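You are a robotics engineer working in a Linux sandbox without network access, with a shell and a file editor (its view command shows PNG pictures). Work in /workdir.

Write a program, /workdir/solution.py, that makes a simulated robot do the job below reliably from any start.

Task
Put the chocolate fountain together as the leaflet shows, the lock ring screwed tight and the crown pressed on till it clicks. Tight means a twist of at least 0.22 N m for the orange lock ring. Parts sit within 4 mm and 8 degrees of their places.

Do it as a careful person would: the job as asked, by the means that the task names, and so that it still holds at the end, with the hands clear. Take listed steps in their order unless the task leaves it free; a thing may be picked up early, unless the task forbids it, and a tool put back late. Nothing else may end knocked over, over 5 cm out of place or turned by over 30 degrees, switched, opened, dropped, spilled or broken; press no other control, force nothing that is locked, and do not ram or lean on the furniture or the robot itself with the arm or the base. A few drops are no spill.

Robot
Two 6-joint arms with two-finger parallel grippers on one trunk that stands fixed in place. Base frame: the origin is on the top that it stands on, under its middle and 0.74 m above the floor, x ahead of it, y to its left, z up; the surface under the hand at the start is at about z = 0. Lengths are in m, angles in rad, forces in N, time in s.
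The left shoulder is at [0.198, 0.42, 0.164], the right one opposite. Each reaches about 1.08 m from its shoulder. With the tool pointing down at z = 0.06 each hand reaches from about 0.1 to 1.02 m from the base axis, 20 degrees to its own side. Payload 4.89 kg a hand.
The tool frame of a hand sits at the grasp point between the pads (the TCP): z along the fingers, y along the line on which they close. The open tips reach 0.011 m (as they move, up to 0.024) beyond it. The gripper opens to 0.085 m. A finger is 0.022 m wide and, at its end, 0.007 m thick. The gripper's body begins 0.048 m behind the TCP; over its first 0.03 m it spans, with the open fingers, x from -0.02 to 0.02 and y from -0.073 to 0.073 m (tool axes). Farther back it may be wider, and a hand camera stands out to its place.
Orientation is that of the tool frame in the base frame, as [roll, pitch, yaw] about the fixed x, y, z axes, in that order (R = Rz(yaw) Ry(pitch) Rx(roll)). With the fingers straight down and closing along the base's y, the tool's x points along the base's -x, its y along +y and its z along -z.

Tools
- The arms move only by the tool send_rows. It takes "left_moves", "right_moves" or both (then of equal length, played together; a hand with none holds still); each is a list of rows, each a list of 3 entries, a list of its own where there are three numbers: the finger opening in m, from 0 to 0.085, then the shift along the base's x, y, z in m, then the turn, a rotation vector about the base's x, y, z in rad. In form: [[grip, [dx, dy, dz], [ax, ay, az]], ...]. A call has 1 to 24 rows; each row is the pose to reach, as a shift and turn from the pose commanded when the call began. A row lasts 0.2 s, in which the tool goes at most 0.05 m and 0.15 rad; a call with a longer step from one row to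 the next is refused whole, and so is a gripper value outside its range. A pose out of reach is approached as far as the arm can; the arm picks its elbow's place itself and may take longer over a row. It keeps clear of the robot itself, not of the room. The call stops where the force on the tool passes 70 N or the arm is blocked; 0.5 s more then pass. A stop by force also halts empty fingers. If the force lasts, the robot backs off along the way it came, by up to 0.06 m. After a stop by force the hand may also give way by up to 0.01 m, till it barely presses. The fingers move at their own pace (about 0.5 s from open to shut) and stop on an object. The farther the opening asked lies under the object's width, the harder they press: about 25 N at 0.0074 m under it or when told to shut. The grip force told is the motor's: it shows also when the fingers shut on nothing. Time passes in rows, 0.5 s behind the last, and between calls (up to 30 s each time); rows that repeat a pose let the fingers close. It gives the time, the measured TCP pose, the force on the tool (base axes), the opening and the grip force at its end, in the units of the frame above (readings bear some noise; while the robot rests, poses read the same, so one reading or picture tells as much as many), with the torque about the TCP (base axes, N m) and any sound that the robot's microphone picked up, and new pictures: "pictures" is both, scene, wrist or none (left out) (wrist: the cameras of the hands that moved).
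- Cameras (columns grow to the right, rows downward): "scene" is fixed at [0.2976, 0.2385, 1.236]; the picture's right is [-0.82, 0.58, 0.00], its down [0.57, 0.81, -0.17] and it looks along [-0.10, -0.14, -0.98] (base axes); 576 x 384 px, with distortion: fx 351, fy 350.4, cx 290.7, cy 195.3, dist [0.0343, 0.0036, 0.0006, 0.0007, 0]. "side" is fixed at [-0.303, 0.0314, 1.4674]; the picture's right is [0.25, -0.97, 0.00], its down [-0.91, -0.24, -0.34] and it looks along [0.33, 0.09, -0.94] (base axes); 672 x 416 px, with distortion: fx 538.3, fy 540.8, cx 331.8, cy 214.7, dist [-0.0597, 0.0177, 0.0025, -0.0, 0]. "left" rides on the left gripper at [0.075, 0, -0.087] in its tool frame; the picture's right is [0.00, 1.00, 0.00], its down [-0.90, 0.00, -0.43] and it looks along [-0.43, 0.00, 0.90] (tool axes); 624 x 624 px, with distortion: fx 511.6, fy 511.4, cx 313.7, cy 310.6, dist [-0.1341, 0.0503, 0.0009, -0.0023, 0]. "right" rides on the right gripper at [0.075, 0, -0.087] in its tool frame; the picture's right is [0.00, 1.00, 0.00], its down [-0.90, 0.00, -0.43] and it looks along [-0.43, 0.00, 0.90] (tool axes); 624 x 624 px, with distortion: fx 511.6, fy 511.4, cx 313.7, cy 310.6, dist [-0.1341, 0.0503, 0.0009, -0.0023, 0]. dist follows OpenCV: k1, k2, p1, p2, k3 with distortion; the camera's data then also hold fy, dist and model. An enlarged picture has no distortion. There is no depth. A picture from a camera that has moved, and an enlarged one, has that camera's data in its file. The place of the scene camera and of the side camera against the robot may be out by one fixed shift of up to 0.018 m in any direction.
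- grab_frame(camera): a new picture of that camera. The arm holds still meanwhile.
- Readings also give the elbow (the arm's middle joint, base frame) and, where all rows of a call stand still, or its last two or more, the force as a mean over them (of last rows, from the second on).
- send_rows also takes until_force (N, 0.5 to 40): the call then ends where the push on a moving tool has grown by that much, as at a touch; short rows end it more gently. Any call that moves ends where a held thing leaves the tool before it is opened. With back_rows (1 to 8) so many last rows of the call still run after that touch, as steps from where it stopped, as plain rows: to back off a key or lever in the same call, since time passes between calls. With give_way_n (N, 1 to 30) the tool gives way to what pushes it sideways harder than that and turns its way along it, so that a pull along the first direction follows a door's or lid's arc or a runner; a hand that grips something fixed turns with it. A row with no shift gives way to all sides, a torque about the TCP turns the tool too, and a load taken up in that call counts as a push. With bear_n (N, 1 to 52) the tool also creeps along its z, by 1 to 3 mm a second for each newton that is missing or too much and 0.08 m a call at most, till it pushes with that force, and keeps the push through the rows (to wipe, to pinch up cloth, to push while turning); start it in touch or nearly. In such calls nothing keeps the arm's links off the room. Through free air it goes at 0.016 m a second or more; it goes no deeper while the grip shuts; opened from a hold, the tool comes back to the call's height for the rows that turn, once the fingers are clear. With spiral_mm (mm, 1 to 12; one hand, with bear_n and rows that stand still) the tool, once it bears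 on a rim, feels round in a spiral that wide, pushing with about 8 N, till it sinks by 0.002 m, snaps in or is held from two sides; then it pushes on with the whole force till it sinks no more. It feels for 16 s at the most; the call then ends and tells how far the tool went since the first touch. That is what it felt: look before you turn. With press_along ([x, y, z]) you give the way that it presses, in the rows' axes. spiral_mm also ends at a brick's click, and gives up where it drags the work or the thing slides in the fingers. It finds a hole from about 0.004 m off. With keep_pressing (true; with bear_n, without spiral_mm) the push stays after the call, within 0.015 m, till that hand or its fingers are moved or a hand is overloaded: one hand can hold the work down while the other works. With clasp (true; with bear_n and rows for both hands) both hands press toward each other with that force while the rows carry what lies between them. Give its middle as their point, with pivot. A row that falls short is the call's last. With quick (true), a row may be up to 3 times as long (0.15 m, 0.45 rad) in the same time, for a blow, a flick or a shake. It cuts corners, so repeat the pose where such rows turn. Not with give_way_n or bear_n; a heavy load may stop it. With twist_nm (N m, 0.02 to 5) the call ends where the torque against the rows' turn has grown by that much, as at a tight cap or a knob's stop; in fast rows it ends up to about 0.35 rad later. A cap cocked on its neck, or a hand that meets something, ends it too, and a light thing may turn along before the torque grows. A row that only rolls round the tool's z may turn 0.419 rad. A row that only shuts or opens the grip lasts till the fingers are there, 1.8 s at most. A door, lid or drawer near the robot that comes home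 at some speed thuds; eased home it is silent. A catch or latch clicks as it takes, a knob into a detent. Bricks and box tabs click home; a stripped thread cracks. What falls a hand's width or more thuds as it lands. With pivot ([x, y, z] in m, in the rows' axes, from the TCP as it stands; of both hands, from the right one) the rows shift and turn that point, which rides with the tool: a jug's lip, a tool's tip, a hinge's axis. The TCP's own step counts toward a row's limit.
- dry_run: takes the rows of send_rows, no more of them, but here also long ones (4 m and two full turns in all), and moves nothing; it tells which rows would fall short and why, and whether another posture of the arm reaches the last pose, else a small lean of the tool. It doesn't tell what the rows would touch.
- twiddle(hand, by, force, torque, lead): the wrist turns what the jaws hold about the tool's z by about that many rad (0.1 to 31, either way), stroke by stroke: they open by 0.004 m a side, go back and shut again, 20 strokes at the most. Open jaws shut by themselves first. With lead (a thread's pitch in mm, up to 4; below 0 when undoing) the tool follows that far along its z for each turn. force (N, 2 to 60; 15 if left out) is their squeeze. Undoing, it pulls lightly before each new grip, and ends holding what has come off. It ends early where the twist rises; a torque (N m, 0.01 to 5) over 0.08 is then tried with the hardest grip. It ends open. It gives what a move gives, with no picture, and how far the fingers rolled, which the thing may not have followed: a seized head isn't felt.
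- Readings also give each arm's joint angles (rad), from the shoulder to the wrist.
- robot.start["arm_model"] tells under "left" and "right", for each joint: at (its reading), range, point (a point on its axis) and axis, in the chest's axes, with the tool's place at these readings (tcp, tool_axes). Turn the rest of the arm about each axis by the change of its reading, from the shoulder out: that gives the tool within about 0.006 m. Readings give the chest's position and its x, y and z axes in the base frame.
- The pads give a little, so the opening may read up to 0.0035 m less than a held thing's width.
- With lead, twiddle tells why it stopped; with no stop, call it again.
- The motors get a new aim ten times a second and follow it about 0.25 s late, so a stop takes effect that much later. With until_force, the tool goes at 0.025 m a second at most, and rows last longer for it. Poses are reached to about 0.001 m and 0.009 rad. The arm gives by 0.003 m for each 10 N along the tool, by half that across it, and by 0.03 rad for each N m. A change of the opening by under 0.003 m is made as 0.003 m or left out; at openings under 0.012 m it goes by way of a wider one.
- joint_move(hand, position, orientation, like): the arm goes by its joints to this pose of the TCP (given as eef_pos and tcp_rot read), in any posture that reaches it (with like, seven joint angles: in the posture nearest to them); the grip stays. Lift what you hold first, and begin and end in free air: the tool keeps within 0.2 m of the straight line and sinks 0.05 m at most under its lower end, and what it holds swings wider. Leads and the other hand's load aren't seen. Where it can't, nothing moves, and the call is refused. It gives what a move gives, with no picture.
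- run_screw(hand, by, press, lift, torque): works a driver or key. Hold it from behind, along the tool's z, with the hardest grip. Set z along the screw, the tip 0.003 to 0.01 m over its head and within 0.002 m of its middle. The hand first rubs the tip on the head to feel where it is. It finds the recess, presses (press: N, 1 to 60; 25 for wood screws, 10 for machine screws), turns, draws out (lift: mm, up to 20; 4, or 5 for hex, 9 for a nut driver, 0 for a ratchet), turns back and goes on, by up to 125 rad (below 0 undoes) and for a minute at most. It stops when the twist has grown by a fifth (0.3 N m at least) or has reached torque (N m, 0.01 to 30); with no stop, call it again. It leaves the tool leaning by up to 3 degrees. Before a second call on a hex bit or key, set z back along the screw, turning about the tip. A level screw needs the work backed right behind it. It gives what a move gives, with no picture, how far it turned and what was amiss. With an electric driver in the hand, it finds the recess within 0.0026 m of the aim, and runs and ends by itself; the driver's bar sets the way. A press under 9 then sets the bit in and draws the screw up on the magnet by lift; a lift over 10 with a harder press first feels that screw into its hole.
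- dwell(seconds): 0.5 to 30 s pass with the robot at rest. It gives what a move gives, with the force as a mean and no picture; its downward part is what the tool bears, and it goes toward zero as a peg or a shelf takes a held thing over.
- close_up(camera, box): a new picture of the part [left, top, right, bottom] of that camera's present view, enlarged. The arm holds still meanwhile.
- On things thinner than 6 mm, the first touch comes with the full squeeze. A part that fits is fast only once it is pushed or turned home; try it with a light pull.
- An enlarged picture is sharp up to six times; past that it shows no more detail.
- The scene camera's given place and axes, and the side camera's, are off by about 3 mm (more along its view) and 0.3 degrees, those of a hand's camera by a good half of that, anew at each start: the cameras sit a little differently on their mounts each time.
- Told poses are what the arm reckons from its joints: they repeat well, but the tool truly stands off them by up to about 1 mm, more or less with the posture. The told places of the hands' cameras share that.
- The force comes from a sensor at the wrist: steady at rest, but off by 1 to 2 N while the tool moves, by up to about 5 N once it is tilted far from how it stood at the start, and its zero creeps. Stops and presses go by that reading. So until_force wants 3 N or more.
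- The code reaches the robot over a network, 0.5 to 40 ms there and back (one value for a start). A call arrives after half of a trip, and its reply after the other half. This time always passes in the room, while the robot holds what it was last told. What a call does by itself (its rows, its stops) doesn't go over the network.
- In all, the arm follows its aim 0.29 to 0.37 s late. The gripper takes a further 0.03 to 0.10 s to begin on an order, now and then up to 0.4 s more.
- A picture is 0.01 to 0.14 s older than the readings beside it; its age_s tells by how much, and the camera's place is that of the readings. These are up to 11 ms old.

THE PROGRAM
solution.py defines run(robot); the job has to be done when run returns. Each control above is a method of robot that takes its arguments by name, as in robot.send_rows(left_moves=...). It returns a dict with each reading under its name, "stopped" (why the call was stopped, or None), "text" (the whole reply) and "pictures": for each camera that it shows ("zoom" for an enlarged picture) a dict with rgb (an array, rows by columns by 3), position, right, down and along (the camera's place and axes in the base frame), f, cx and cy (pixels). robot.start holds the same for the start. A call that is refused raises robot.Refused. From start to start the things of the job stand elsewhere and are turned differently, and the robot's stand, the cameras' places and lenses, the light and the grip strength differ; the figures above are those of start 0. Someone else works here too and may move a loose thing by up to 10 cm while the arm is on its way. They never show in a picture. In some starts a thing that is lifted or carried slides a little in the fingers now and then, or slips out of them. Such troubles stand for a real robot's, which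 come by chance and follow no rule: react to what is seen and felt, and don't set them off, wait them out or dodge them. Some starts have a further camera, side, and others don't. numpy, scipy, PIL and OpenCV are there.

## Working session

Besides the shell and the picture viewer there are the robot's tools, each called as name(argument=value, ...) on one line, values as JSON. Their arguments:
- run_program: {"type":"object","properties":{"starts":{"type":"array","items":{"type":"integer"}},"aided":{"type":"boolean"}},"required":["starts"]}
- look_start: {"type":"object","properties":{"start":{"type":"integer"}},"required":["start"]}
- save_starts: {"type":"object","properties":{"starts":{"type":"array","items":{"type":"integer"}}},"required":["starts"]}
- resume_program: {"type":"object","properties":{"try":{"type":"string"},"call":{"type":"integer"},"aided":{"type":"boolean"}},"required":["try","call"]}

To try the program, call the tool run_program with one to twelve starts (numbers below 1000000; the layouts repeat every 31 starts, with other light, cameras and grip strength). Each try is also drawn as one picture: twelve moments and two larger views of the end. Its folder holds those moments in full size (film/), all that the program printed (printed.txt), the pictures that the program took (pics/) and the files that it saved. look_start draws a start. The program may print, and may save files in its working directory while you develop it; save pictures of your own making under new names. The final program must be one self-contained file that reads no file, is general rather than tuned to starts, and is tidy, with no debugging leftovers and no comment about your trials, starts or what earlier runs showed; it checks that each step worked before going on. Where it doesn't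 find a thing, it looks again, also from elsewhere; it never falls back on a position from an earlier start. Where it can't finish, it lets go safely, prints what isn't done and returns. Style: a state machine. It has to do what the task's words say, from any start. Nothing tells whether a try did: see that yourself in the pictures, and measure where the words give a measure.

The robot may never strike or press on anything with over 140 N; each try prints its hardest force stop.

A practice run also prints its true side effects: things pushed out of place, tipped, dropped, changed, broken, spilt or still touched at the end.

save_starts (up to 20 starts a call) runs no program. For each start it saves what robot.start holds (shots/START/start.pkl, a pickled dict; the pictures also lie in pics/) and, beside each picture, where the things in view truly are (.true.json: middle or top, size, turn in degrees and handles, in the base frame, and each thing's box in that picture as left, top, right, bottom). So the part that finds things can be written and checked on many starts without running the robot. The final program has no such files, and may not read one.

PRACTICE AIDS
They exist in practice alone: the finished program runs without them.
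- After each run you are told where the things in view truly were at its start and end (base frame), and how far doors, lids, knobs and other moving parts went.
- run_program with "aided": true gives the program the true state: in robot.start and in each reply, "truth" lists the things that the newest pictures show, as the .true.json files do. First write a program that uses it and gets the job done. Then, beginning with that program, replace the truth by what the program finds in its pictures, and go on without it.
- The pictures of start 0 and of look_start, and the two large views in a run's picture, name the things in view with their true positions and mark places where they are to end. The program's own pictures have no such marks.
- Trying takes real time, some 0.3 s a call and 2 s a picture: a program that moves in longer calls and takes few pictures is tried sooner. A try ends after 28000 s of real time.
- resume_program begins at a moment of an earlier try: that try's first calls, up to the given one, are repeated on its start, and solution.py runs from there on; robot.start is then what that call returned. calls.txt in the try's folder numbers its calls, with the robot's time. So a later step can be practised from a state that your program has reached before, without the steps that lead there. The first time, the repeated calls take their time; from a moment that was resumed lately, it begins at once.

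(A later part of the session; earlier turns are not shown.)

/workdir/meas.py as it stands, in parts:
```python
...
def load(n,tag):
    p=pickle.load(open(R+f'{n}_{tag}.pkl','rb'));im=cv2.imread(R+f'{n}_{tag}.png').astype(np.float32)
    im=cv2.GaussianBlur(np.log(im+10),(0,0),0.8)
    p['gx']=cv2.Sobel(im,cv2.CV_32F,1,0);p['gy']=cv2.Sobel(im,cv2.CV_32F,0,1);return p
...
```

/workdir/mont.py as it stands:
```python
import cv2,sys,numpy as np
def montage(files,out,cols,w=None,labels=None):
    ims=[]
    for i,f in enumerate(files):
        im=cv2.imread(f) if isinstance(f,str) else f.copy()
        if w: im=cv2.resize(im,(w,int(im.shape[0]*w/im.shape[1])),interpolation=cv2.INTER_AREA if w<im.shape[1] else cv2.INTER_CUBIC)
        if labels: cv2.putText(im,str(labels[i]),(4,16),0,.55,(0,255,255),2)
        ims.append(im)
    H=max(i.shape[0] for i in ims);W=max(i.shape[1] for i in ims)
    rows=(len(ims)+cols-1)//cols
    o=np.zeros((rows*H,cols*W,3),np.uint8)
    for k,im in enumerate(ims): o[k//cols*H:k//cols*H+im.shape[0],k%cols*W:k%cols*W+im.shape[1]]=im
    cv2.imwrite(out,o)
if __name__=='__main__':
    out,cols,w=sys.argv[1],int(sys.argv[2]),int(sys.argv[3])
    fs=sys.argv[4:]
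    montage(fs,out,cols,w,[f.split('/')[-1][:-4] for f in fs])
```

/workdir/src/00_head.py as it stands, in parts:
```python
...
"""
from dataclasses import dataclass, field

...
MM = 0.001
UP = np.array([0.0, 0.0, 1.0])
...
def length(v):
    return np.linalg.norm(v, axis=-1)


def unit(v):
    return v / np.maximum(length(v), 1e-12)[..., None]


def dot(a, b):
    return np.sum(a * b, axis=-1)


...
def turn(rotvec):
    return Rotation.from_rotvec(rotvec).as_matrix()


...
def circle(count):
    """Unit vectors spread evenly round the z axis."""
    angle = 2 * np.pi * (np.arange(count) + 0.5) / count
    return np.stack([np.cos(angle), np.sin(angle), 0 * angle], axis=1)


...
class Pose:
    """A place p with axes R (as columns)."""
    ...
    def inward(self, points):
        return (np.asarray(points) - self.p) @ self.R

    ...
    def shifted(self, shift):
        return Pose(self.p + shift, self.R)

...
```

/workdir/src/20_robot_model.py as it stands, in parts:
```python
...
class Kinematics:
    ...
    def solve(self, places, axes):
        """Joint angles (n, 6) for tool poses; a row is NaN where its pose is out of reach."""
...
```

View /workdir/m.png

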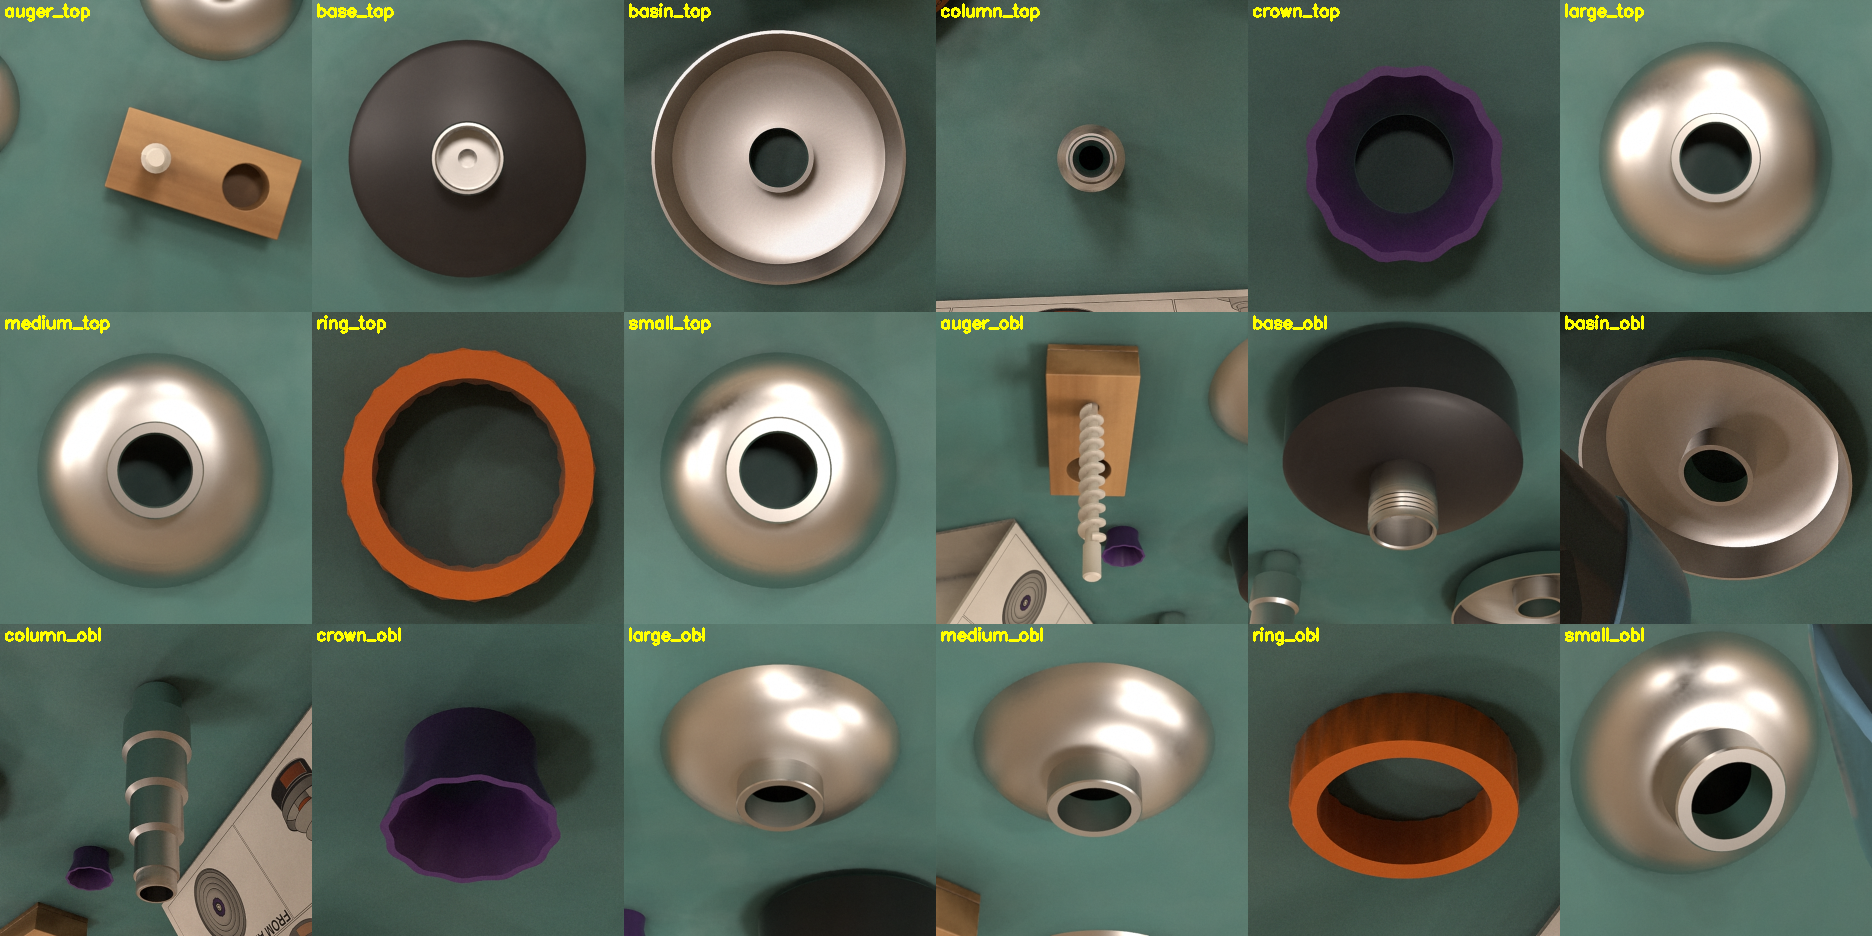

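View /workdir/m2.png

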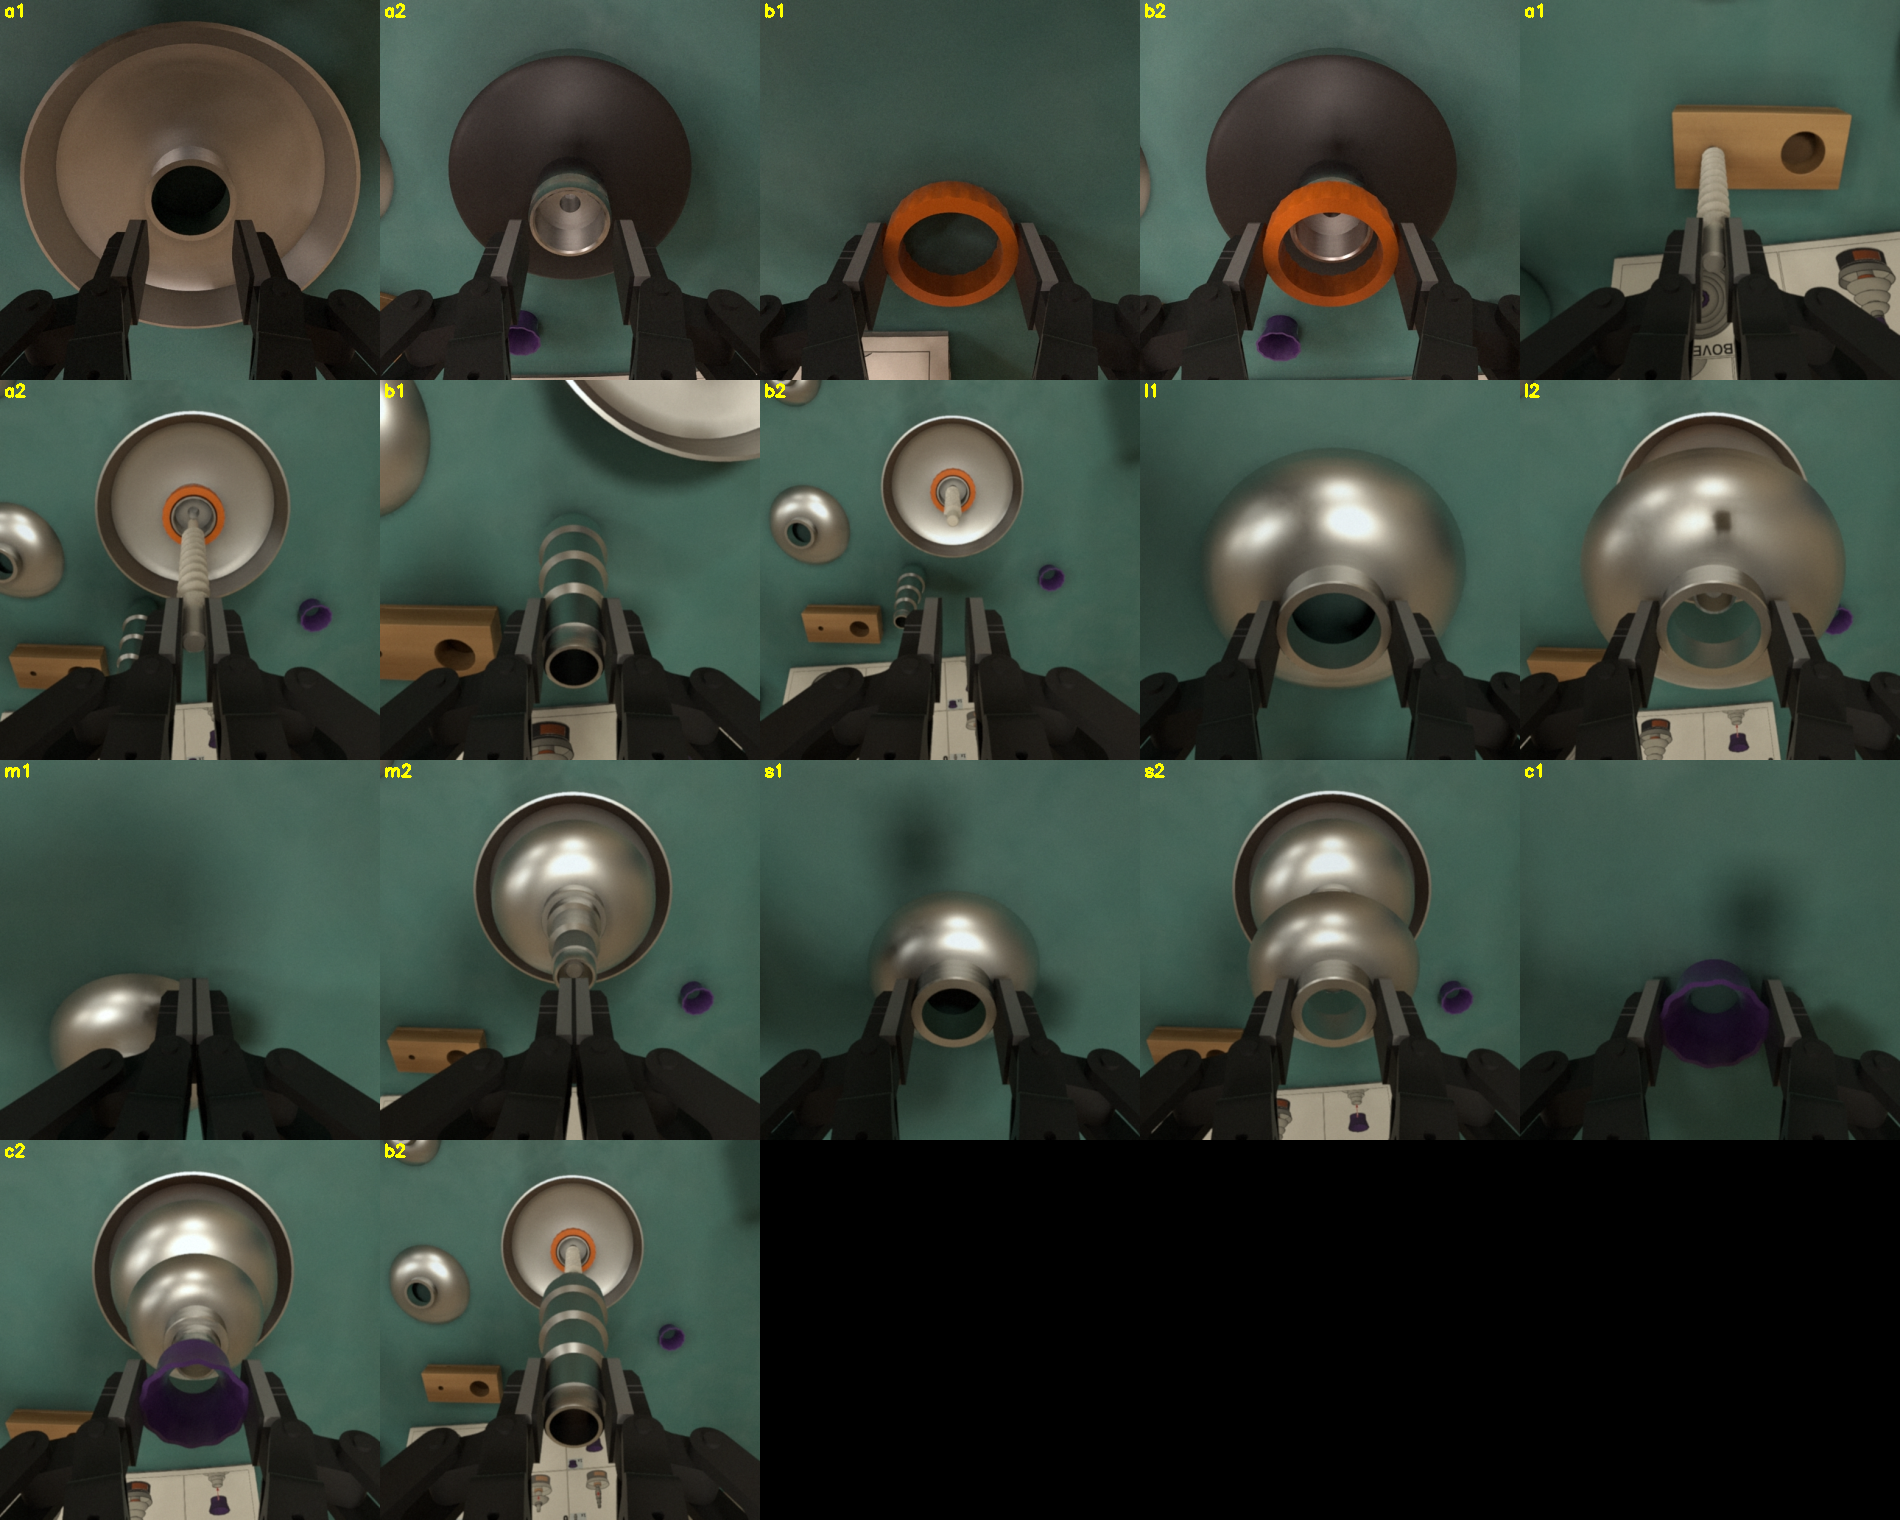

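```bash
cd /workdir
python3 - <<'E'
import pickle,numpy as np,glob
from scipy.spatial.transform import Rotation as Rot
np.set_printoptions(precision=4,suppress=True,linewidth=200)
for s in [0,1,2,3,4,5,29,100,1001,5002]:
    d=pickle.load(open(f'shots/{s}/start.pkl','rb'))
    for h in ('left','right'):
        p=d['pictures'][h];R=Rot.from_euler('xyz',d[h+'_tcp_rot']).as_matrix()
        print(s,h,R.T@(p['position']-d[h+'_eef_pos']),R.T@p['along'],p['rgb'].shape,p['f'],p['cx'],p['cy'],np.array(p['dist']), d[h+'_eef_pos'])
    p=d['pictures']['scene'];print('   scene',p['position'],p['along'],p['f'],p['rgb'].shape)
print(d['pictures']['left'].keys(), type(p['position']),p['right'])
T=pickle.load(open('allT.pkl','rb'))
for s in (10,29,18,26):
    print(s,{k:v['centre'][:2] for k,v in T[s].items()})
E
```

```text
0 left [ 0.0753  0.0006 -0.0891] [-0.4304 -0.0011  0.9026] (624, 624, 3) 511.6 313.7 310.6 [-0.1341  0.0503  0.0009 -0.0023  0.    ] [0.1942, 0.7747, 0.2825]
0 right [ 0.0741  0.0004 -0.0871] [-0.4289 -0.0005  0.9034] (624, 624, 3) 511.6 313.7 310.6 [-0.1341  0.0503  0.0009 -0.0023  0.    ] [0.5611, -0.0033, 0.3168]
   scene [0.2976 0.2385 1.236 ] [-0.0994 -0.1412 -0.985 ] 351.0 (384, 576, 3)
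1 left [ 0.0757  0.0002 -0.0891] [-0.4305  0.0016  0.9026] (624, 624, 3) 511.6 313.7 310.6 [-0.1341  0.0503  0.0009 -0.0023  0.    ] [0.512, 0.2305, 0.3407]
1 right [ 0.0758  0.0009 -0.0871] [-0.4306  0.0016  0.9026] (624, 624, 3) 511.6 313.7 310.6 [-0.1341  0.0503  0.0009 -0.0023  0.    ] [0.6063, -0.3044, 0.3053]
   scene [ 0.3708 -0.8422  0.5245] [-0.1568  0.8608 -0.4842] 376.0 (384, 576, 3)
2 left [ 0.0754 -0.0002 -0.0886] [-0.4303  0.0028  0.9027] (624, 624, 3) 511.6 313.7 310.6 [-0.1341  0.0503  0.0009 -0.0023  0.    ] [0.5342, 0.1723, 0.3616]
2 right [ 0.076  -0.     -0.0871] [-0.4306  0.0013  0.9026] (624, 624, 3) 511.6 313.7 310.6 [-0.1341  0.0503  0.0009 -0.0023  0.    ] [0.6383, -0.3066, 0.2713]
   scene [ 0.1005 -1.205   0.5322] [ 0.1947  0.9251 -0.326 ] 518.2 (384, 576, 3)
3 left [ 0.0757  0.0003 -0.0888] [-0.43    0.0023  0.9029] (624, 624, 3) 511.6 313.7 310.6 [-0.1341  0.0503  0.0009 -0.0023  0.    ] [0.3868, -0.0424, 0.3657]
3 right [ 0.0754  0.0009 -0.0869] [-0.4283  0.0017  0.9037] (624, 624, 3) 511.6 313.7 310.6 [-0.1341  0.0503  0.0009 -0.0023  0.    ] [0.5148, -0.6094, 0.292]
   scene [ 0.6497 -0.1711  1.1277] [-0.3465 -0.0852 -0.9342] 439.4 (384, 576, 3)
4 left [ 0.0753  0.0005 -0.0884] [-0.4317 -0.0022  0.902 ] (624, 624, 3) 511.6 313.7 310.6 [-0.1341  0.0503  0.0009 -0.0023  0.    ] [0.5516, 0.0993, 0.2872]
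4 right [ 0.0751  0.0007 -0.087 ] [-0.4311 -0.002   0.9023] (624, 624, 3) 511.6 313.7 310.6 [-0.1341  0.0503  0.0009 -0.0023  0.    ] [0.5684, -0.399, 0.3639]
   scene [ 0.0375 -0.1365  1.1492] [ 0.1533 -0.0002 -0.9882] 323.1 (384, 576, 3)
5 left [ 0.0748 -0.0002 -0.0885] [-0.431   0.0012  0.9023] (624, 624, 3) 511.6 313.7 310.6 [-0.1341  0.0503  0.0009 -0.0023  0.    ] [0.5606, 0.0221, 0.3576]
5 right [ 0.0743 -0.0002 -0.0873] [-0.4314  0.0002  0.9021] (624, 624, 3) 511.6 313.7 310.6 [-0.1341  0.0503  0.0009 -0.0023  0.    ] [0.4761, -0.5977, 0.2704]
   scene [ 0.6609 -1.6724  0.8725] [-0.2489  0.8589 -0.4476] 518.2 (384, 576, 3)
29 left [ 0.0748 -0.     -0.0885] [-0.4302 -0.0002  0.9027] (624, 624, 3) 511.6 313.7 310.6 [-0.1341  0.0503  0.0009 -0.0023  0.    ] [0.6522, 0.3977, 0.2978]
29 right [ 0.0744 -0.0001 -0.0871] [-0.4296 -0.001   0.9031] (624, 624, 3) 511.6 313.7 310.6 [-0.1341  0.0503  0.0009 -0.0023  0.    ] [0.5212, -0.2074, 0.2689]
   scene [ 0.6697 -0.7255  0.3486] [-0.4489  0.8517 -0.2704] 485.2 (384, 576, 3)
100 left [ 0.0749 -0.0009 -0.0889] [-0.4301  0.0002  0.9027] (624, 624, 3) 511.6 313.7 310.6 [-0.1341  0.0503  0.0009 -0.0023  0.    ] [0.5563, 0.0736, 0.3401]
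100 right [ 0.0754 -0.001  -0.0868] [-0.4315 -0.0003  0.9021] (624, 624, 3) 511.6 313.7 310.6 [-0.1341  0.0503  0.0009 -0.0023  0.    ] [0.4823, -0.3537, 0.3608]
   scene [ 0.6588 -1.2162  0.565 ] [-0.3624  0.8541 -0.373 ] 518.2 (384, 576, 3)
1001 left [ 0.0754  0.0005 -0.0885] [-0.4313 -0.0001  0.9022] (624, 624, 3) 511.6 313.7 310.6 [-0.1341  0.0503  0.0009 -0.0023  0.    ] [0.5182, 0.2134, 0.354]
1001 right [ 0.0756  0.0008 -0.087 ] [-0.4312 -0.0004  0.9023] (624, 624, 3) 511.6 313.7 310.6 [-0.1341  0.0503  0.0009 -0.0023  0.    ] [0.505, -0.2442, 0.2969]
   scene [ 0.6508 -0.7661  0.4163] [-0.3635  0.8552 -0.3695] 429.8 (384, 576, 3)
5002 left [ 0.0744 -0.0003 -0.0885] [-0.4307  0.0003  0.9026] (624, 624, 3) 511.6 313.7 310.6 [-0.1341  0.0503  0.0009 -0.0023  0.    ] [0.5608, -0.0086, 0.3256]
5002 right [ 0.0745  0.0001 -0.0871] [-0.4301 -0.0004  0.9029] (624, 624, 3) 511.6 313.7 310.6 [-0.1341  0.0503  0.0009 -0.0023  0.    ] [0.5088, -0.4582, 0.3144]
   scene [ 0.3529 -0.9409  0.5718] [-0.0989  0.8473 -0.5218] 424.9 (384, 576, 3)
dict_keys(['position', 'right', 'down', 'along', 'f', 'cx', 'cy', 'fy', 'dist', 'model', 'age_s', 'rgb']) <class 'numpy.ndarray'> [0.9933 0.1159 0.    ]
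10 {'fountain base': [0.234, 0.23], 'fountain basin': [0.403, 0.582], 'white auger': [0.413, -0.029], 'fountain column': [0.307, 0.387], 'large tier': [0.282, 0.02], 'medium tier': [0.411, -0.186], 'small tier': [0.22, -0.211], 'orange lock ring': [0.231, 0.608], 'purple crown': [0.426, 0.266], 'drying block': [0.427, 0.004], 'leaflet': [0.629, 0.126], 'milk pan': [0.68, -0.31]}
29 {'fountain base': [0.074, 0.172], 'fountain basin': [0.33, 0.457], 'white auger': [0.41, -0.114], 'fountain column': [0.344, 0.062], 'large tier': [0.176, -0.054], 'medium tier': [0.362, -0.259], 'small tier': [0.185, -0.296], 'orange lock ring': [0.149, 0.511], 'purple crown': [0.453, 0.25], 'leaflet': [0.647, 0.204], 'milk pan': [0.63, -0.41], 'drying block': [0.401, -0.079]}
18 {'fountain base': [0.332, 0.053], 'fountain basin': [0.478, 0.297], 'white auger': [0.483, -0.272], 'fountain column': [0.543, -0.385], 'large tier': [0.327, -0.142], 'medium tier': [0.503, -0.473], 'small tier': [0.118, -0.236], 'orange lock ring': [0.155, 0.089], 'purple crown': [0.148, 0.263], 'leaflet': [0.671, -0.137], 'milk pan': [0.68, -0.61], 'drying block': [0.476, -0.236]}
26 {'fountain base': [0.232, 0.149], 'fountain basin': [0.313, 0.461], 'white auger': [0.351, -0.087], 'fountain column': [0.391, 0.257], 'large tier': [0.173, -0.024], 'medium tier': [0.389, -0.234], 'small tier': [0.219, -0.228], 'orange lock ring': [0.11, 0.294], 'purple crown': [0.481, 0.019], 'leaflet': [0.652, 0.153], 'milk pan': [0.63, -0.36], 'drying block': [0.353, -0.051]}
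```

```bash
cd /workdir && cat > src/10_parts.py <<'E'


# --------------------------------------------------------------------------------------------------- the parts

class Solid:
    """A solid of revolution round z. Each profile is a closed, anticlockwise row of (radius, height) in m."""

    GRAIN = 0.2 * MM
    CREASE = np.cos(np.radians(24))

    def __init__(self, profiles):
        self.profiles = profiles
        self.corners = np.vstack(profiles)
        self.runs = np.vstack([np.roll(profile, -1, axis=0) - profile for profile in profiles])
        self.normals = unit(self.runs[:, ::-1] * [1, -1])
        runs_before = np.vstack([profile - np.roll(profile, 1, axis=0) for profile in profiles])
        self.normals_before = unit(runs_before[:, ::-1] * [1, -1])
        self.radius, self.height = self.corners.max(axis=0)
        self.raster = np.zeros((int(self.height / self.GRAIN) + 4, int(self.radius / self.GRAIN) + 4), np.uint8)
        for profile in profiles:
            cv2.fillPoly(self.raster, [np.round(profile / self.GRAIN + [0, 1]).astype(np.int32)], 1)

    def blocks(self, eye, points):
        """Does the solid lie between the eye and each of the points? All are in the solid's own axes."""
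        middle = self.height / 2 * UP
        ball = np.hypot(self.radius, self.height / 2)
        rays = unit(eye - points)
        nearest = dot(middle - points, rays)
        first = np.maximum(nearest - ball, 0.0)
        steps = np.minimum(first[:, None] + np.arange(0, 2 * ball, 0.8 * MM), length(eye - points)[:, None])
        x, y, z = (points[:, [i]] + steps * rays[:, [i]] for i in range(3))
        rows = np.clip(z / self.GRAIN + 1.5, 0, self.raster.shape[0] - 1).astype(int)
        columns = np.minimum(np.hypot(x, y) / self.GRAIN + 0.5, self.raster.shape[1] - 1).astype(int)
        return self.raster[rows, columns].any(axis=1)

    def _round_samples(self, eye, spots, count):
        """Points round the circles through (radius, height) spots: the spots' indices and the outward ways."""
        counts = (count * np.sqrt(spots[:, 0] / 0.02)).astype(int) // 2 * 2
        facing = turn(np.arctan2(eye[1], eye[0]) * UP)
        return np.repeat(np.arange(len(spots)), counts), np.vstack([circle(n) for n in counts]) @ facing.T

    @staticmethod
    def _in_space(pairs, outward):
        return pairs[:, :1] * outward + pairs[:, 1:] * UP

    def outline(self, eye, count):
        """Points and tangents of the edges that show from the eye, about count of them round a 20 mm circle."""
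        index, outward = self._round_samples(eye, self.corners, count)
        points = self._in_space(self.corners[index], outward)
        after, before = (self._in_space(normals[index], outward) for normals in (self.normals, self.normals_before))
        lit = [dot(normal, eye - points) > 0 for normal in (after, before)]
        shows = (lit[0] != lit[1]) | (lit[0] & (dot(after, before) < self.CREASE))
        creases = points[shows], np.cross(UP, outward[shows]), unit(after + before)[shows]

        counts = np.round(length(self.runs) * count / 0.126).astype(int) * (np.abs(self.normals[:, 0]) > 0.3)
        index = np.repeat(np.arange(len(counts)), counts)
        share = np.concatenate([(np.arange(n) + 0.5) / max(n, 1) for n in counts])
        spots = self.corners[index] + share[:, None] * self.runs[index]
        slope = self.normals[index, 1] / self.normals[index, 0]
        cosine = (spots[:, 0] - slope * (eye[2] - spots[:, 1])) / (length(eye[:2]) + 1e-9)
        grazed = np.tile(np.flatnonzero(np.abs(cosine) < 0.97), 2)
        angle = np.arctan2(eye[1], eye[0]) + np.arccos(cosine[grazed]) * np.repeat([1, -1], len(grazed) // 2)
        outward = np.stack([np.cos(angle), np.sin(angle), 0 * angle], axis=1)
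        limbs = [self._in_space(pairs, outward)
                 for pairs in (spots[grazed], unit(self.runs)[index[grazed]], self.normals[index[grazed]])]

        points, tangents, normals = (np.vstack(both) for both in zip(creases, limbs))
        free = ~self.blocks(eye, points + 0.5 * MM * normals)
        return points[free], tangents[free]

    def surface(self, eye):
        """Points on the faces that show from the eye."""
        counts = np.round(length(self.runs) / (5 * MM) + 0.15).astype(int)
        face = np.repeat(np.arange(len(counts)), counts)
        share = np.concatenate([(np.arange(n) + 0.5) / max(n, 1) for n in counts])
        spots = self.corners[face] + share[:, None] * self.runs[face]
        index, outward = self._round_samples(eye, spots, 14)
        points, normals = (self._in_space(pairs[index], outward) for pairs in (spots, self.normals[face]))
        facing = dot(normals, unit(eye - points)) > 0.35
        return points[facing][~self.blocks(eye, (points + 0.5 * MM * normals)[facing])]


@dataclass(eq=False)
class Part:
    """A part of the fountain. Heights are counted from its own foot, except for seat."""
    name: str
    colour: str
    solid: Solid
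    seat: float                 # the height of its foot above the table once it is fitted
    grip_width: float = 0.0
    grip_low: float = 0.0       # the fingertips go down to here


def make_part(name, colour, profile, *sizes):
    """A part from figures in mm."""
    return Part(name, colour, Solid([np.array(profile, float) * MM]), *(size * MM for size in sizes))


def tier_profile(bore, skirt, top):
    """A collar with a domed skirt round it."""
    collar, dome = bore + 4.7, top - 13.5
    curve = [(collar + (skirt - collar) * np.sin(a), dome * np.cos(a)) for a in np.linspace(np.pi / 2, 0, 9)]
    lining = [(r - 1.5 * (r - collar) / (skirt - collar), z * (1 - 1.5 / dome)) for r, z in curve[::-1]]
    return curve + [(collar, top), (bore, top), (bore, top - 17)] + lining[1:]


BASE = make_part("base", "dark", [
    (0, 0), (75, 0), (71.5, 52), (20, 55), (20, 91), (18.9, 92), (17.2, 92), (16.4, 91.2), (16.4, 72), (5, 71), (5, 58),
    (0, 58)], 0)
BASIN = make_part("basin", "steel", [
    (20.5, 0), (77, 0), (85, 31), (83, 31), (77, 6), (24, 3), (24, 22), (20.5, 22)], 55, 48, 8)
RING = make_part("lock ring", "orange", [(20.5, 0), (26.5, 0), (26.5, 14), (20.5, 14)], 77, 53.7, 2.5)
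AUGER = make_part("auger", "white", [
    (0, 0), (4, 0), (4, 24), (7.3, 27), (7.3, 128), (5, 131), (5, 151), (0, 151)], 58, 10, 133)
COLUMN = make_part("column", "steel", [
    (8.5, 0), (16, 0), (16, 20), (21, 20), (21, 47.6), (18, 51), (18, 80), (15, 83), (15, 108), (12, 111), (12, 131),
    (10.4, 132.5), (10.4, 142), (8.5, 142)], 72, 23.5, 112)
LARGE_TIER = make_part("large tier", "steel", tier_profile(18.3, 66, 36), 102, 45.6, 24)
MEDIUM_TIER = make_part("medium tier", "steel", tier_profile(15.3, 53, 33), 138, 39.6, 21)
SMALL_TIER = make_part("small tier", "steel", tier_profile(12.3, 41, 30), 169, 33.6, 18)
CROWN = make_part("crown", "purple", [
    (11, 0), (15, 0), (15.5, 12), (20.4, 24), (18.9, 24), (13, 12), (11, 10)], 204, 41.3, 3)

LEAFLET_ORDER = [BASE, BASIN, RING, AUGER, COLUMN, LARGE_TIER, MEDIUM_TIER, SMALL_TIER, CROWN]


def stacked(parts):
    """The solid that parts make when they sit in their places."""
    return Solid([profile + [0, part.seat] for part in parts for profile in part.solid.profiles])
E
cat > dev.py <<'E'
"""dev helpers: load the sources"""
import glob,pickle,sys,time,os
def load(upto='99'):
    g=sys._getframe(1).f_globals
    for f in sorted(glob.glob('/workdir/src/*.py')):
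        if os.path.basename(f)[:2]<=upto: exec(compile(open(f).read(),f,'exec'),g)
NAMES={'fountain base':'base','fountain basin':'basin','orange lock ring':'lock ring','white auger':'auger','fountain column':'column','large tier':'large tier','medium tier':'medium tier','small tier':'small tier','purple crown':'crown'}
E
cat > t_prof.py <<'E'
from dev import *;load('10')
from xlib import proj
from mont import montage
T=pickle.load(open('runs/004_start9/T.pkl','rb'))
print(type(T), list(T)[:3])
E
python3 t_prof.py; cat meas.py | head -40
```

```text
<class 'dict'> ['fountain base', 'fountain basin', 'white auger']
import cv2,pickle,numpy as np
from xlib import proj
from scipy.ndimage import map_coordinates,maximum_filter
from scipy.optimize import minimize
from scipy.signal import find_peaks
R='runs/004_start9/'
T=pickle.load(open(R+'T.pkl','rb'))
names={n.split()[0 if 'tier' in n else -1]:n for n in T}
def load(n,tag):
    p=pickle.load(open(R+f'{n}_{tag}.pkl','rb'));im=cv2.imread(R+f'{n}_{tag}.png').astype(np.float32)
    im=cv2.GaussianBlur(np.log(im+10),(0,0),0.8)
    p['gx']=cv2.Sobel(im,cv2.CV_32F,1,0);p['gy']=cv2.Sobel(im,cv2.CV_32F,0,1);return p
A=np.linspace(0,2*np.pi,120,endpoint=False)
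def score(p,c,r,z):
    P=np.stack([c[0]+r*np.cos(A),c[1]+r*np.sin(A),0*A+z],1);uv=proj(p,P)
    t=np.roll(uv,-1,0)-np.roll(uv,1,0);t/=np.linalg.norm(t,axis=1)[:,None]+1e-9
    m=uv.astype(np.float32)[None]
    gx=cv2.remap(p['gx'],m,None,cv2.INTER_LINEAR)[0];gy=cv2.remap(p['gy'],m,None,cv2.INTER_LINEAR)[0]
    gn=np.linalg.norm(gx*t[:,1:]-gy*t[:,:1],axis=1);gt=np.linalg.norm(gx*t[:,:1]+gy*t[:,1:],axis=1)
    return np.mean(np.sqrt(np.maximum(gn-2*gt,0)))
for n in ['base','basin','ring','auger','column','large','medium','small','crown']:
    t=T[names[n]];zt=t['foot_top_z'][1];Rm=t['size'][0]/2
    p=load(n,'top');q=load(n,'obl');rs=np.arange(0.002,Rm+0.003,0.0001)
    def f(c):
        s=np.array([score(p,c,r,zt) for r in rs[::2]]);return -np.sum(s**4)
    c=np.array(t['centre'][:2]);c=minimize(f,c,method='Nelder-Mead',options=dict(initial_simplex=[c,c+[.001,0],c+[0,.001]],xatol=3e-5,fatol=1e9)).x
    s=np.array([score(p,c,r,zt) for r in rs]);pk=find_peaks(s,height=0.25,prominence=0.08)[0]
    print(n,'off',((c-t['centre'][:2])*1e3).round(1),'camh',round(p['position'][2]-zt,4),'top radii @ztop',[(round(rs[k]*1e3,1),round(s[k],2)) for k in pk])
    r0=rs[pk[np.argmax(s[pk])]] if n not in('base','large','medium','small') else rs[[k for k in pk if rs[k]>0.012][0]]
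    # re-centre oblique on top circle
    best=max(((sum(score(q,c+[a,b],rs[k],zt) for k in pk),a,b) for a in np.arange(-.003,.003,.0002) for b in np.arange(-.003,.003,.0002)))
    c2=c+best[1:]
    zs=np.arange(-0.002,zt+0.003,0.0004);r2=rs[::3]
    S=np.array([[score(q,c2,r,z) for r in r2] for z in zs])
    I=np.argwhere((S==maximum_filter(S,5))&(S>0.2));I=sorted(I,key=lambda i:-S[tuple(i)])[:16]
    print('    obl',np.round(np.array(best[1:])*1e3,1),sorted([(round(zs[i]*1e3,1),round(r2[j]*1e3,1),round(S[i,j],2)) for i,j in I]))
```

```bash
cd /workdir && cat > src/15_vision.py <<'E'


# ------------------------------------------------------------------------------------------------------ seeing

class Lens:
    def __init__(self, picture):
        self.focal = np.array([picture["f"], picture.get("fy", picture["f"])])
        self.centre = np.array([picture["cx"], picture["cy"]])
        self.distortion = np.array(picture.get("dist", np.zeros(5)), float)
        self.shape = picture["rgb"].shape[:2]

    def project(self, points):
        """The pixels (column, row) of points in the camera's axes."""
        x, y = np.moveaxis(np.clip(points[..., :2] / np.maximum(points[..., 2:], 1e-6), -1.3, 1.3), -1, 0)
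        k1, k2, p1, p2, k3 = self.distortion
        r2 = x * x + y * y
        stretch = 1 + r2 * (k1 + r2 * (k2 + r2 * k3))
        bent = [x * stretch + 2 * p1 * x * y + p2 * (r2 + 2 * x * x), y * stretch + 2 * p2 * x * y + p1 * (r2 + 2 * y * y)]
        return np.stack(bent, axis=-1) * self.focal + self.centre

    def rays(self, pixels):
        """Directions, in the camera's axes, that these pixels look along."""
        rays = np.ones((len(pixels), 3))
        rays[:, :2] = 0
        for _ in range(8):
            rays[:, :2] += (pixels - self.project(rays)) / self.focal
        return unit(rays)


def pick(image, pixels):
    """The image's values at the nearest pixels; beyond its border, those at the border."""
    columns, rows = (np.clip(pixels[..., i] + 0.5, 0, image.shape[1 - i] - 1).astype(int) for i in (0, 1))
    return image[rows, columns]


def colour_masks(rgb):
    """Which pixels have which colour. The green table serves as the reference for the camera's tint."""
    light = np.log(cv2.GaussianBlur(rgb.astype(np.float32), (0, 0), 1.2) + 6)
    red, blue = light[..., 0] - light[..., 1], light[..., 2] - light[..., 1]
    table = (red < -0.11) & (blue < 0.02) & (blue > red - 0.02)
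    level = light[..., 1] - (np.median(light[table][:, 1]) if table.sum() > 500 else 4.5)
    orange = (red > 0.55) & (blue < -0.3)
    purple = (blue > 0.3) & (red > -0.1)
    plain = ~(table | orange | purple)
    return {"table": table & (level > -1.0), "orange": orange, "purple": purple, "dark": plain & (level < -0.1),
            "steel": plain & (level > -0.45), "white": plain & (level > -0.1) & (red < 0.3) & (blue > -0.36)}


@dataclass
class Match:
    """Where a solid was seen, and which share of its edges and of its faces looked as they should."""
    pose: Pose
    edges: float = 0.0
    colour: float = 0.0
    doubt: float = np.inf       # how far its place may be off


class View:
    """A picture, the pose of its camera, and the mask of those pixels that the robot does not hide."""

    WAYS = 8
    EDGE = 0.03

    def __init__(self, lens, camera, rgb, clear):
        self.lens, self.camera, self.clear = lens, camera, clear
        self.colours = colour_masks(rgb)
        self.light = cv2.GaussianBlur(np.log(rgb.astype(np.float32) + 20), (0, 0), 0.8)

    def project(self, points):
        return self.lens.project(self.camera.inward(points))

    def pixel_size(self, point):
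        return length(point - self.camera.p) / self.lens.focal[0]

    @cached_property
    def edge_maps(self):
        """For each way that an edge may face: near 1 close to such an edge, near 0 on plain or busy ground."""
        by_column, by_row = (cv2.Sobel(self.light, cv2.CV_32F, *order, scale=1 / 8) for order in ((1, 0), (0, 1)))
        angles = np.pi * np.arange(self.WAYS, dtype=np.float32) / self.WAYS
        slopes = np.array([length(by_column * np.cos(a) + by_row * np.sin(a)) for a in angles])
        edges = np.clip((slopes - 1.6 * np.roll(slopes, self.WAYS // 2, axis=0) - 0.01) / (1.5 * self.EDGE), 0, 1)
        spread = np.array([cv2.dilate(edge, np.ones((3, 3))) for edge in edges])
        return (spread - 0.6 * np.roll(spread, self.WAYS // 2, axis=0)) * self.clear

    def _outline(self, solid, pose, spacing):
        """Edge points, some pixels apart, and the ways across them in the picture."""
        count = np.clip(0.126 / (spacing * self.pixel_size(pose.p)), 16, 480 / spacing)
        points, tangents = solid.outline(pose.inward(self.camera.p), count)
        points = pose.outward(points)
        along = unit(self.project(points + 0.2 * MM * tangents @ pose.R.T) - self.project(points))
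        return points, along[:, ::-1] * [-1, 1]

    def search(self, solid, colour, pose, shifts):
        """The best match of the solid at this pose, moved by one of the shifts."""
        points, across = self._outline(solid, pose, 10)
        ways = np.round(np.arctan2(across[:, 1], across[:, 0]) * self.WAYS / np.pi).astype(int) % self.WAYS
        pixels = self.project(points + shifts[:, None])
        places = pick(np.arange(self.clear.size).reshape(self.clear.shape), pixels)
        edges = self._share(self.edge_maps.reshape(self.WAYS, -1)[ways, places], pick(self.clear, pixels))
        best = np.argsort(-edges)[:12]
        colours = self._colour_share(solid, colour, pose, shifts[best])
        choice = np.argmax(edges[best] + 0.5 * colours)
        return Match(pose.shifted(shifts[best[choice]]), edges[best[choice]], colours[choice])

    @staticmethod
    def _share(good, shown):
        """The good share of what shows. It counts for less where little shows."""
        return (good * shown).sum(axis=-1) / np.maximum(shown.sum(axis=-1), 0.35 * shown.shape[-1] + 1)

    def _colour_share(self, solid, colour, pose, shifts):
        pixels = self.project(pose.outward(solid.surface(pose.inward(self.camera.p))) + shifts[:, None])
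        return self._share(pick(self.colours[colour], pixels), pick(self.clear, pixels))

    def _edge_offsets(self, pixels, across, reach):
        """How far the nearest clear edge lies from each pixel, and how clear it is (0 to 1)."""
        steps = np.arange(-reach - 1, reach + 1.1, 0.5)
        lines = (pixels[:, None] + steps[:, None] * across[:, None]).astype(np.float32)
        light = cv2.remap(self.light, lines, None, cv2.INTER_LINEAR, borderMode=cv2.BORDER_REPLICATE)
        slope = length(light[:, 2:] - light[:, :-2])
        before, here, after = slope[:, :-2], slope[:, 1:-1], slope[:, 2:]
        merit = np.sqrt(here) * ((here >= before) & (here > after)) * np.exp(-(steps[2:-2] / reach) ** 2)
        best = np.arange(len(pixels)), merit.argmax(axis=1)
        vertex = 0.25 * (after - before)[best] / np.maximum((2 * here - before - after)[best], 1e-6)
        strength = np.clip(here[best] / self.EDGE - 0.6, 0, 1) * (merit[best] > 0)
        return steps[2:-2][best[1]] + np.clip(vertex, -0.25, 0.25), strength

    def fit(self, solid, colour, pose, shifts, turns=()):
        """Lay the solid's outline on the picture's edges.

        The solid is free to move along the shifts and to turn about its top by the turns. The length of each of
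        these vectors tells how much is to be expected.
        """
        shifts, turns = np.reshape(shifts, (-1, 3)), np.reshape(turns, (-1, 3))
        gone = np.zeros(len(shifts) + len(turns))
        for reach in (5, 4, 3, 2, 2, 2):
            points, across = self._outline(solid, pose, 4)
            pixels = self.project(points)
            shown = pick(self.clear, pixels)
            if shown.sum() < 20:
                return Match(pose)
            offsets, strength = self._edge_offsets(pixels, across, reach)
            top = pose.outward(solid.height * UP)
            motions = [shift + 0 * points for shift in shifts] + [np.cross(axis, points - top) for axis in turns]
            effects = np.stack([dot(self.project(points + 0.01 * m) - pixels, across) * 100 for m in motions], axis=1)
            step = 0 * gone
            for _ in range(4):
                misses = offsets - effects @ step
                weights = 0.3 * shown * strength / (1 + (misses / (0.3 * reach)) ** 2)
                firmness = effects.T @ (weights[:, None] * effects) + np.eye(len(gone))
                step = np.linalg.solve(firmness, effects.T @ (weights * offsets) - gone)
            gone += step
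            spin = turn(step[len(shifts):] @ turns)
            pose = Pose(top + spin @ (pose.p - top) + step[:len(shifts)] @ shifts, spin @ pose.R)
        spread = shifts.T @ np.linalg.inv(firmness)[:len(shifts), :len(shifts)] @ shifts
        return Match(pose, self._share(strength * (np.abs(misses) < 1), shown),
                     self._colour_share(solid, colour, pose, np.zeros((1, 3)))[0], np.sqrt(np.trace(spread)))
E
sed -i 's/^from dataclasses import dataclass, field/from dataclasses import dataclass, field\nfrom functools import cached_property/' src/00_head.py
cat > t_prof.py <<'E'
from dev import *;load('15')
from mont import montage
T=pickle.load(open('runs/004_start9/T.pkl','rb'))
P={p.name:p for p in LEAFLET_ORDER}
def view(f):
    p=pickle.load(open(f+'.pkl','rb'));p['rgb']=cv2.imread(f+'.png')[:,:,::-1].copy()
    cl=np.ones(p['rgb'].shape[:2],bool);cl[[0,-1]]=0;cl[:,[0,-1]]=0
    return View(Lens(p),Pose(p['position'],np.stack([p['right'],p['down'],p['along']],1)),p['rgb'],cl),p['rgb'][:,:,::-1].copy()
def draw(im,v,solid,pose,col=(0,255,0)):
    pts,ac=v._outline(solid,pose,4)
    for u in v.project(pts): cv2.circle(im,tuple((u*16).round().astype(int)),10,col,-1,cv2.LINE_AA,4)
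if __name__=='__main__':
  ims=[]
  for tn,n in NAMES.items():
    k=n.split()[0 if 'tier' in n else -1]
    if len(sys.argv)>1 and k not in sys.argv[1:]: continue
    for tag in('top','obl'):
        v,im=view(f'runs/004_start9/{k}_{tag}');t=T[tn];part=P[n]
        p0=Pose(np.array([*t['centre'][:2],t['foot_top_z'][0]]))
        g=np.arange(-4,4.1,.4)*MM;sh=np.array([[a,b,0] for a in g for b in g])
        t0=time.time();m=v.search(part.solid,part.colour,p0,sh);t1=time.time();f=v.fit(part.solid,part.colour,m.pose,np.diag([3,3,2])*MM)
        print(k,tag,'search %.2f %.2f'%(m.edges,m.colour),'fit %.2f %.2f'%(f.edges,f.colour),((f.pose.p-p0.p)/MM).round(2),'%.2f'%(f.doubt/MM),'%.2f %.2f s'%(t1-t0,time.time()-t1))
        draw(im,v,part.solid,f.pose);ims.append(im)
  montage(ims,'m.png',min(3,len(ims)) if len(ims)!=4 else 2,624)
E
python3 t_prof.py base basin large
```

```text
base top search 0.88 0.91 fit 0.79 0.91 [ 0.98 -0.65 -1.21] 0.20 0.16 0.05 s
base obl search 0.73 0.78 fit 0.43 0.80 [ 0.46 -1.29 -1.14] 0.25 0.13 0.05 s
basin top search 0.90 1.00 fit 0.90 1.00 [ 0.77 -0.91  0.07] 0.14 0.11 0.05 s
basin obl search 0.84 0.90 fit 0.80 0.90 [ 0.59 -1.51  0.42] 0.13 0.12 0.06 s
large top search 0.96 0.88 fit 0.89 0.90 [ 0.64 -0.23 -1.3 ] 0.20 0.11 0.05 s
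large obl search 0.69 0.97 fit 0.54 0.97 [ 0.14  0.54 -0.91] 0.28 0.13 0.05 s
```

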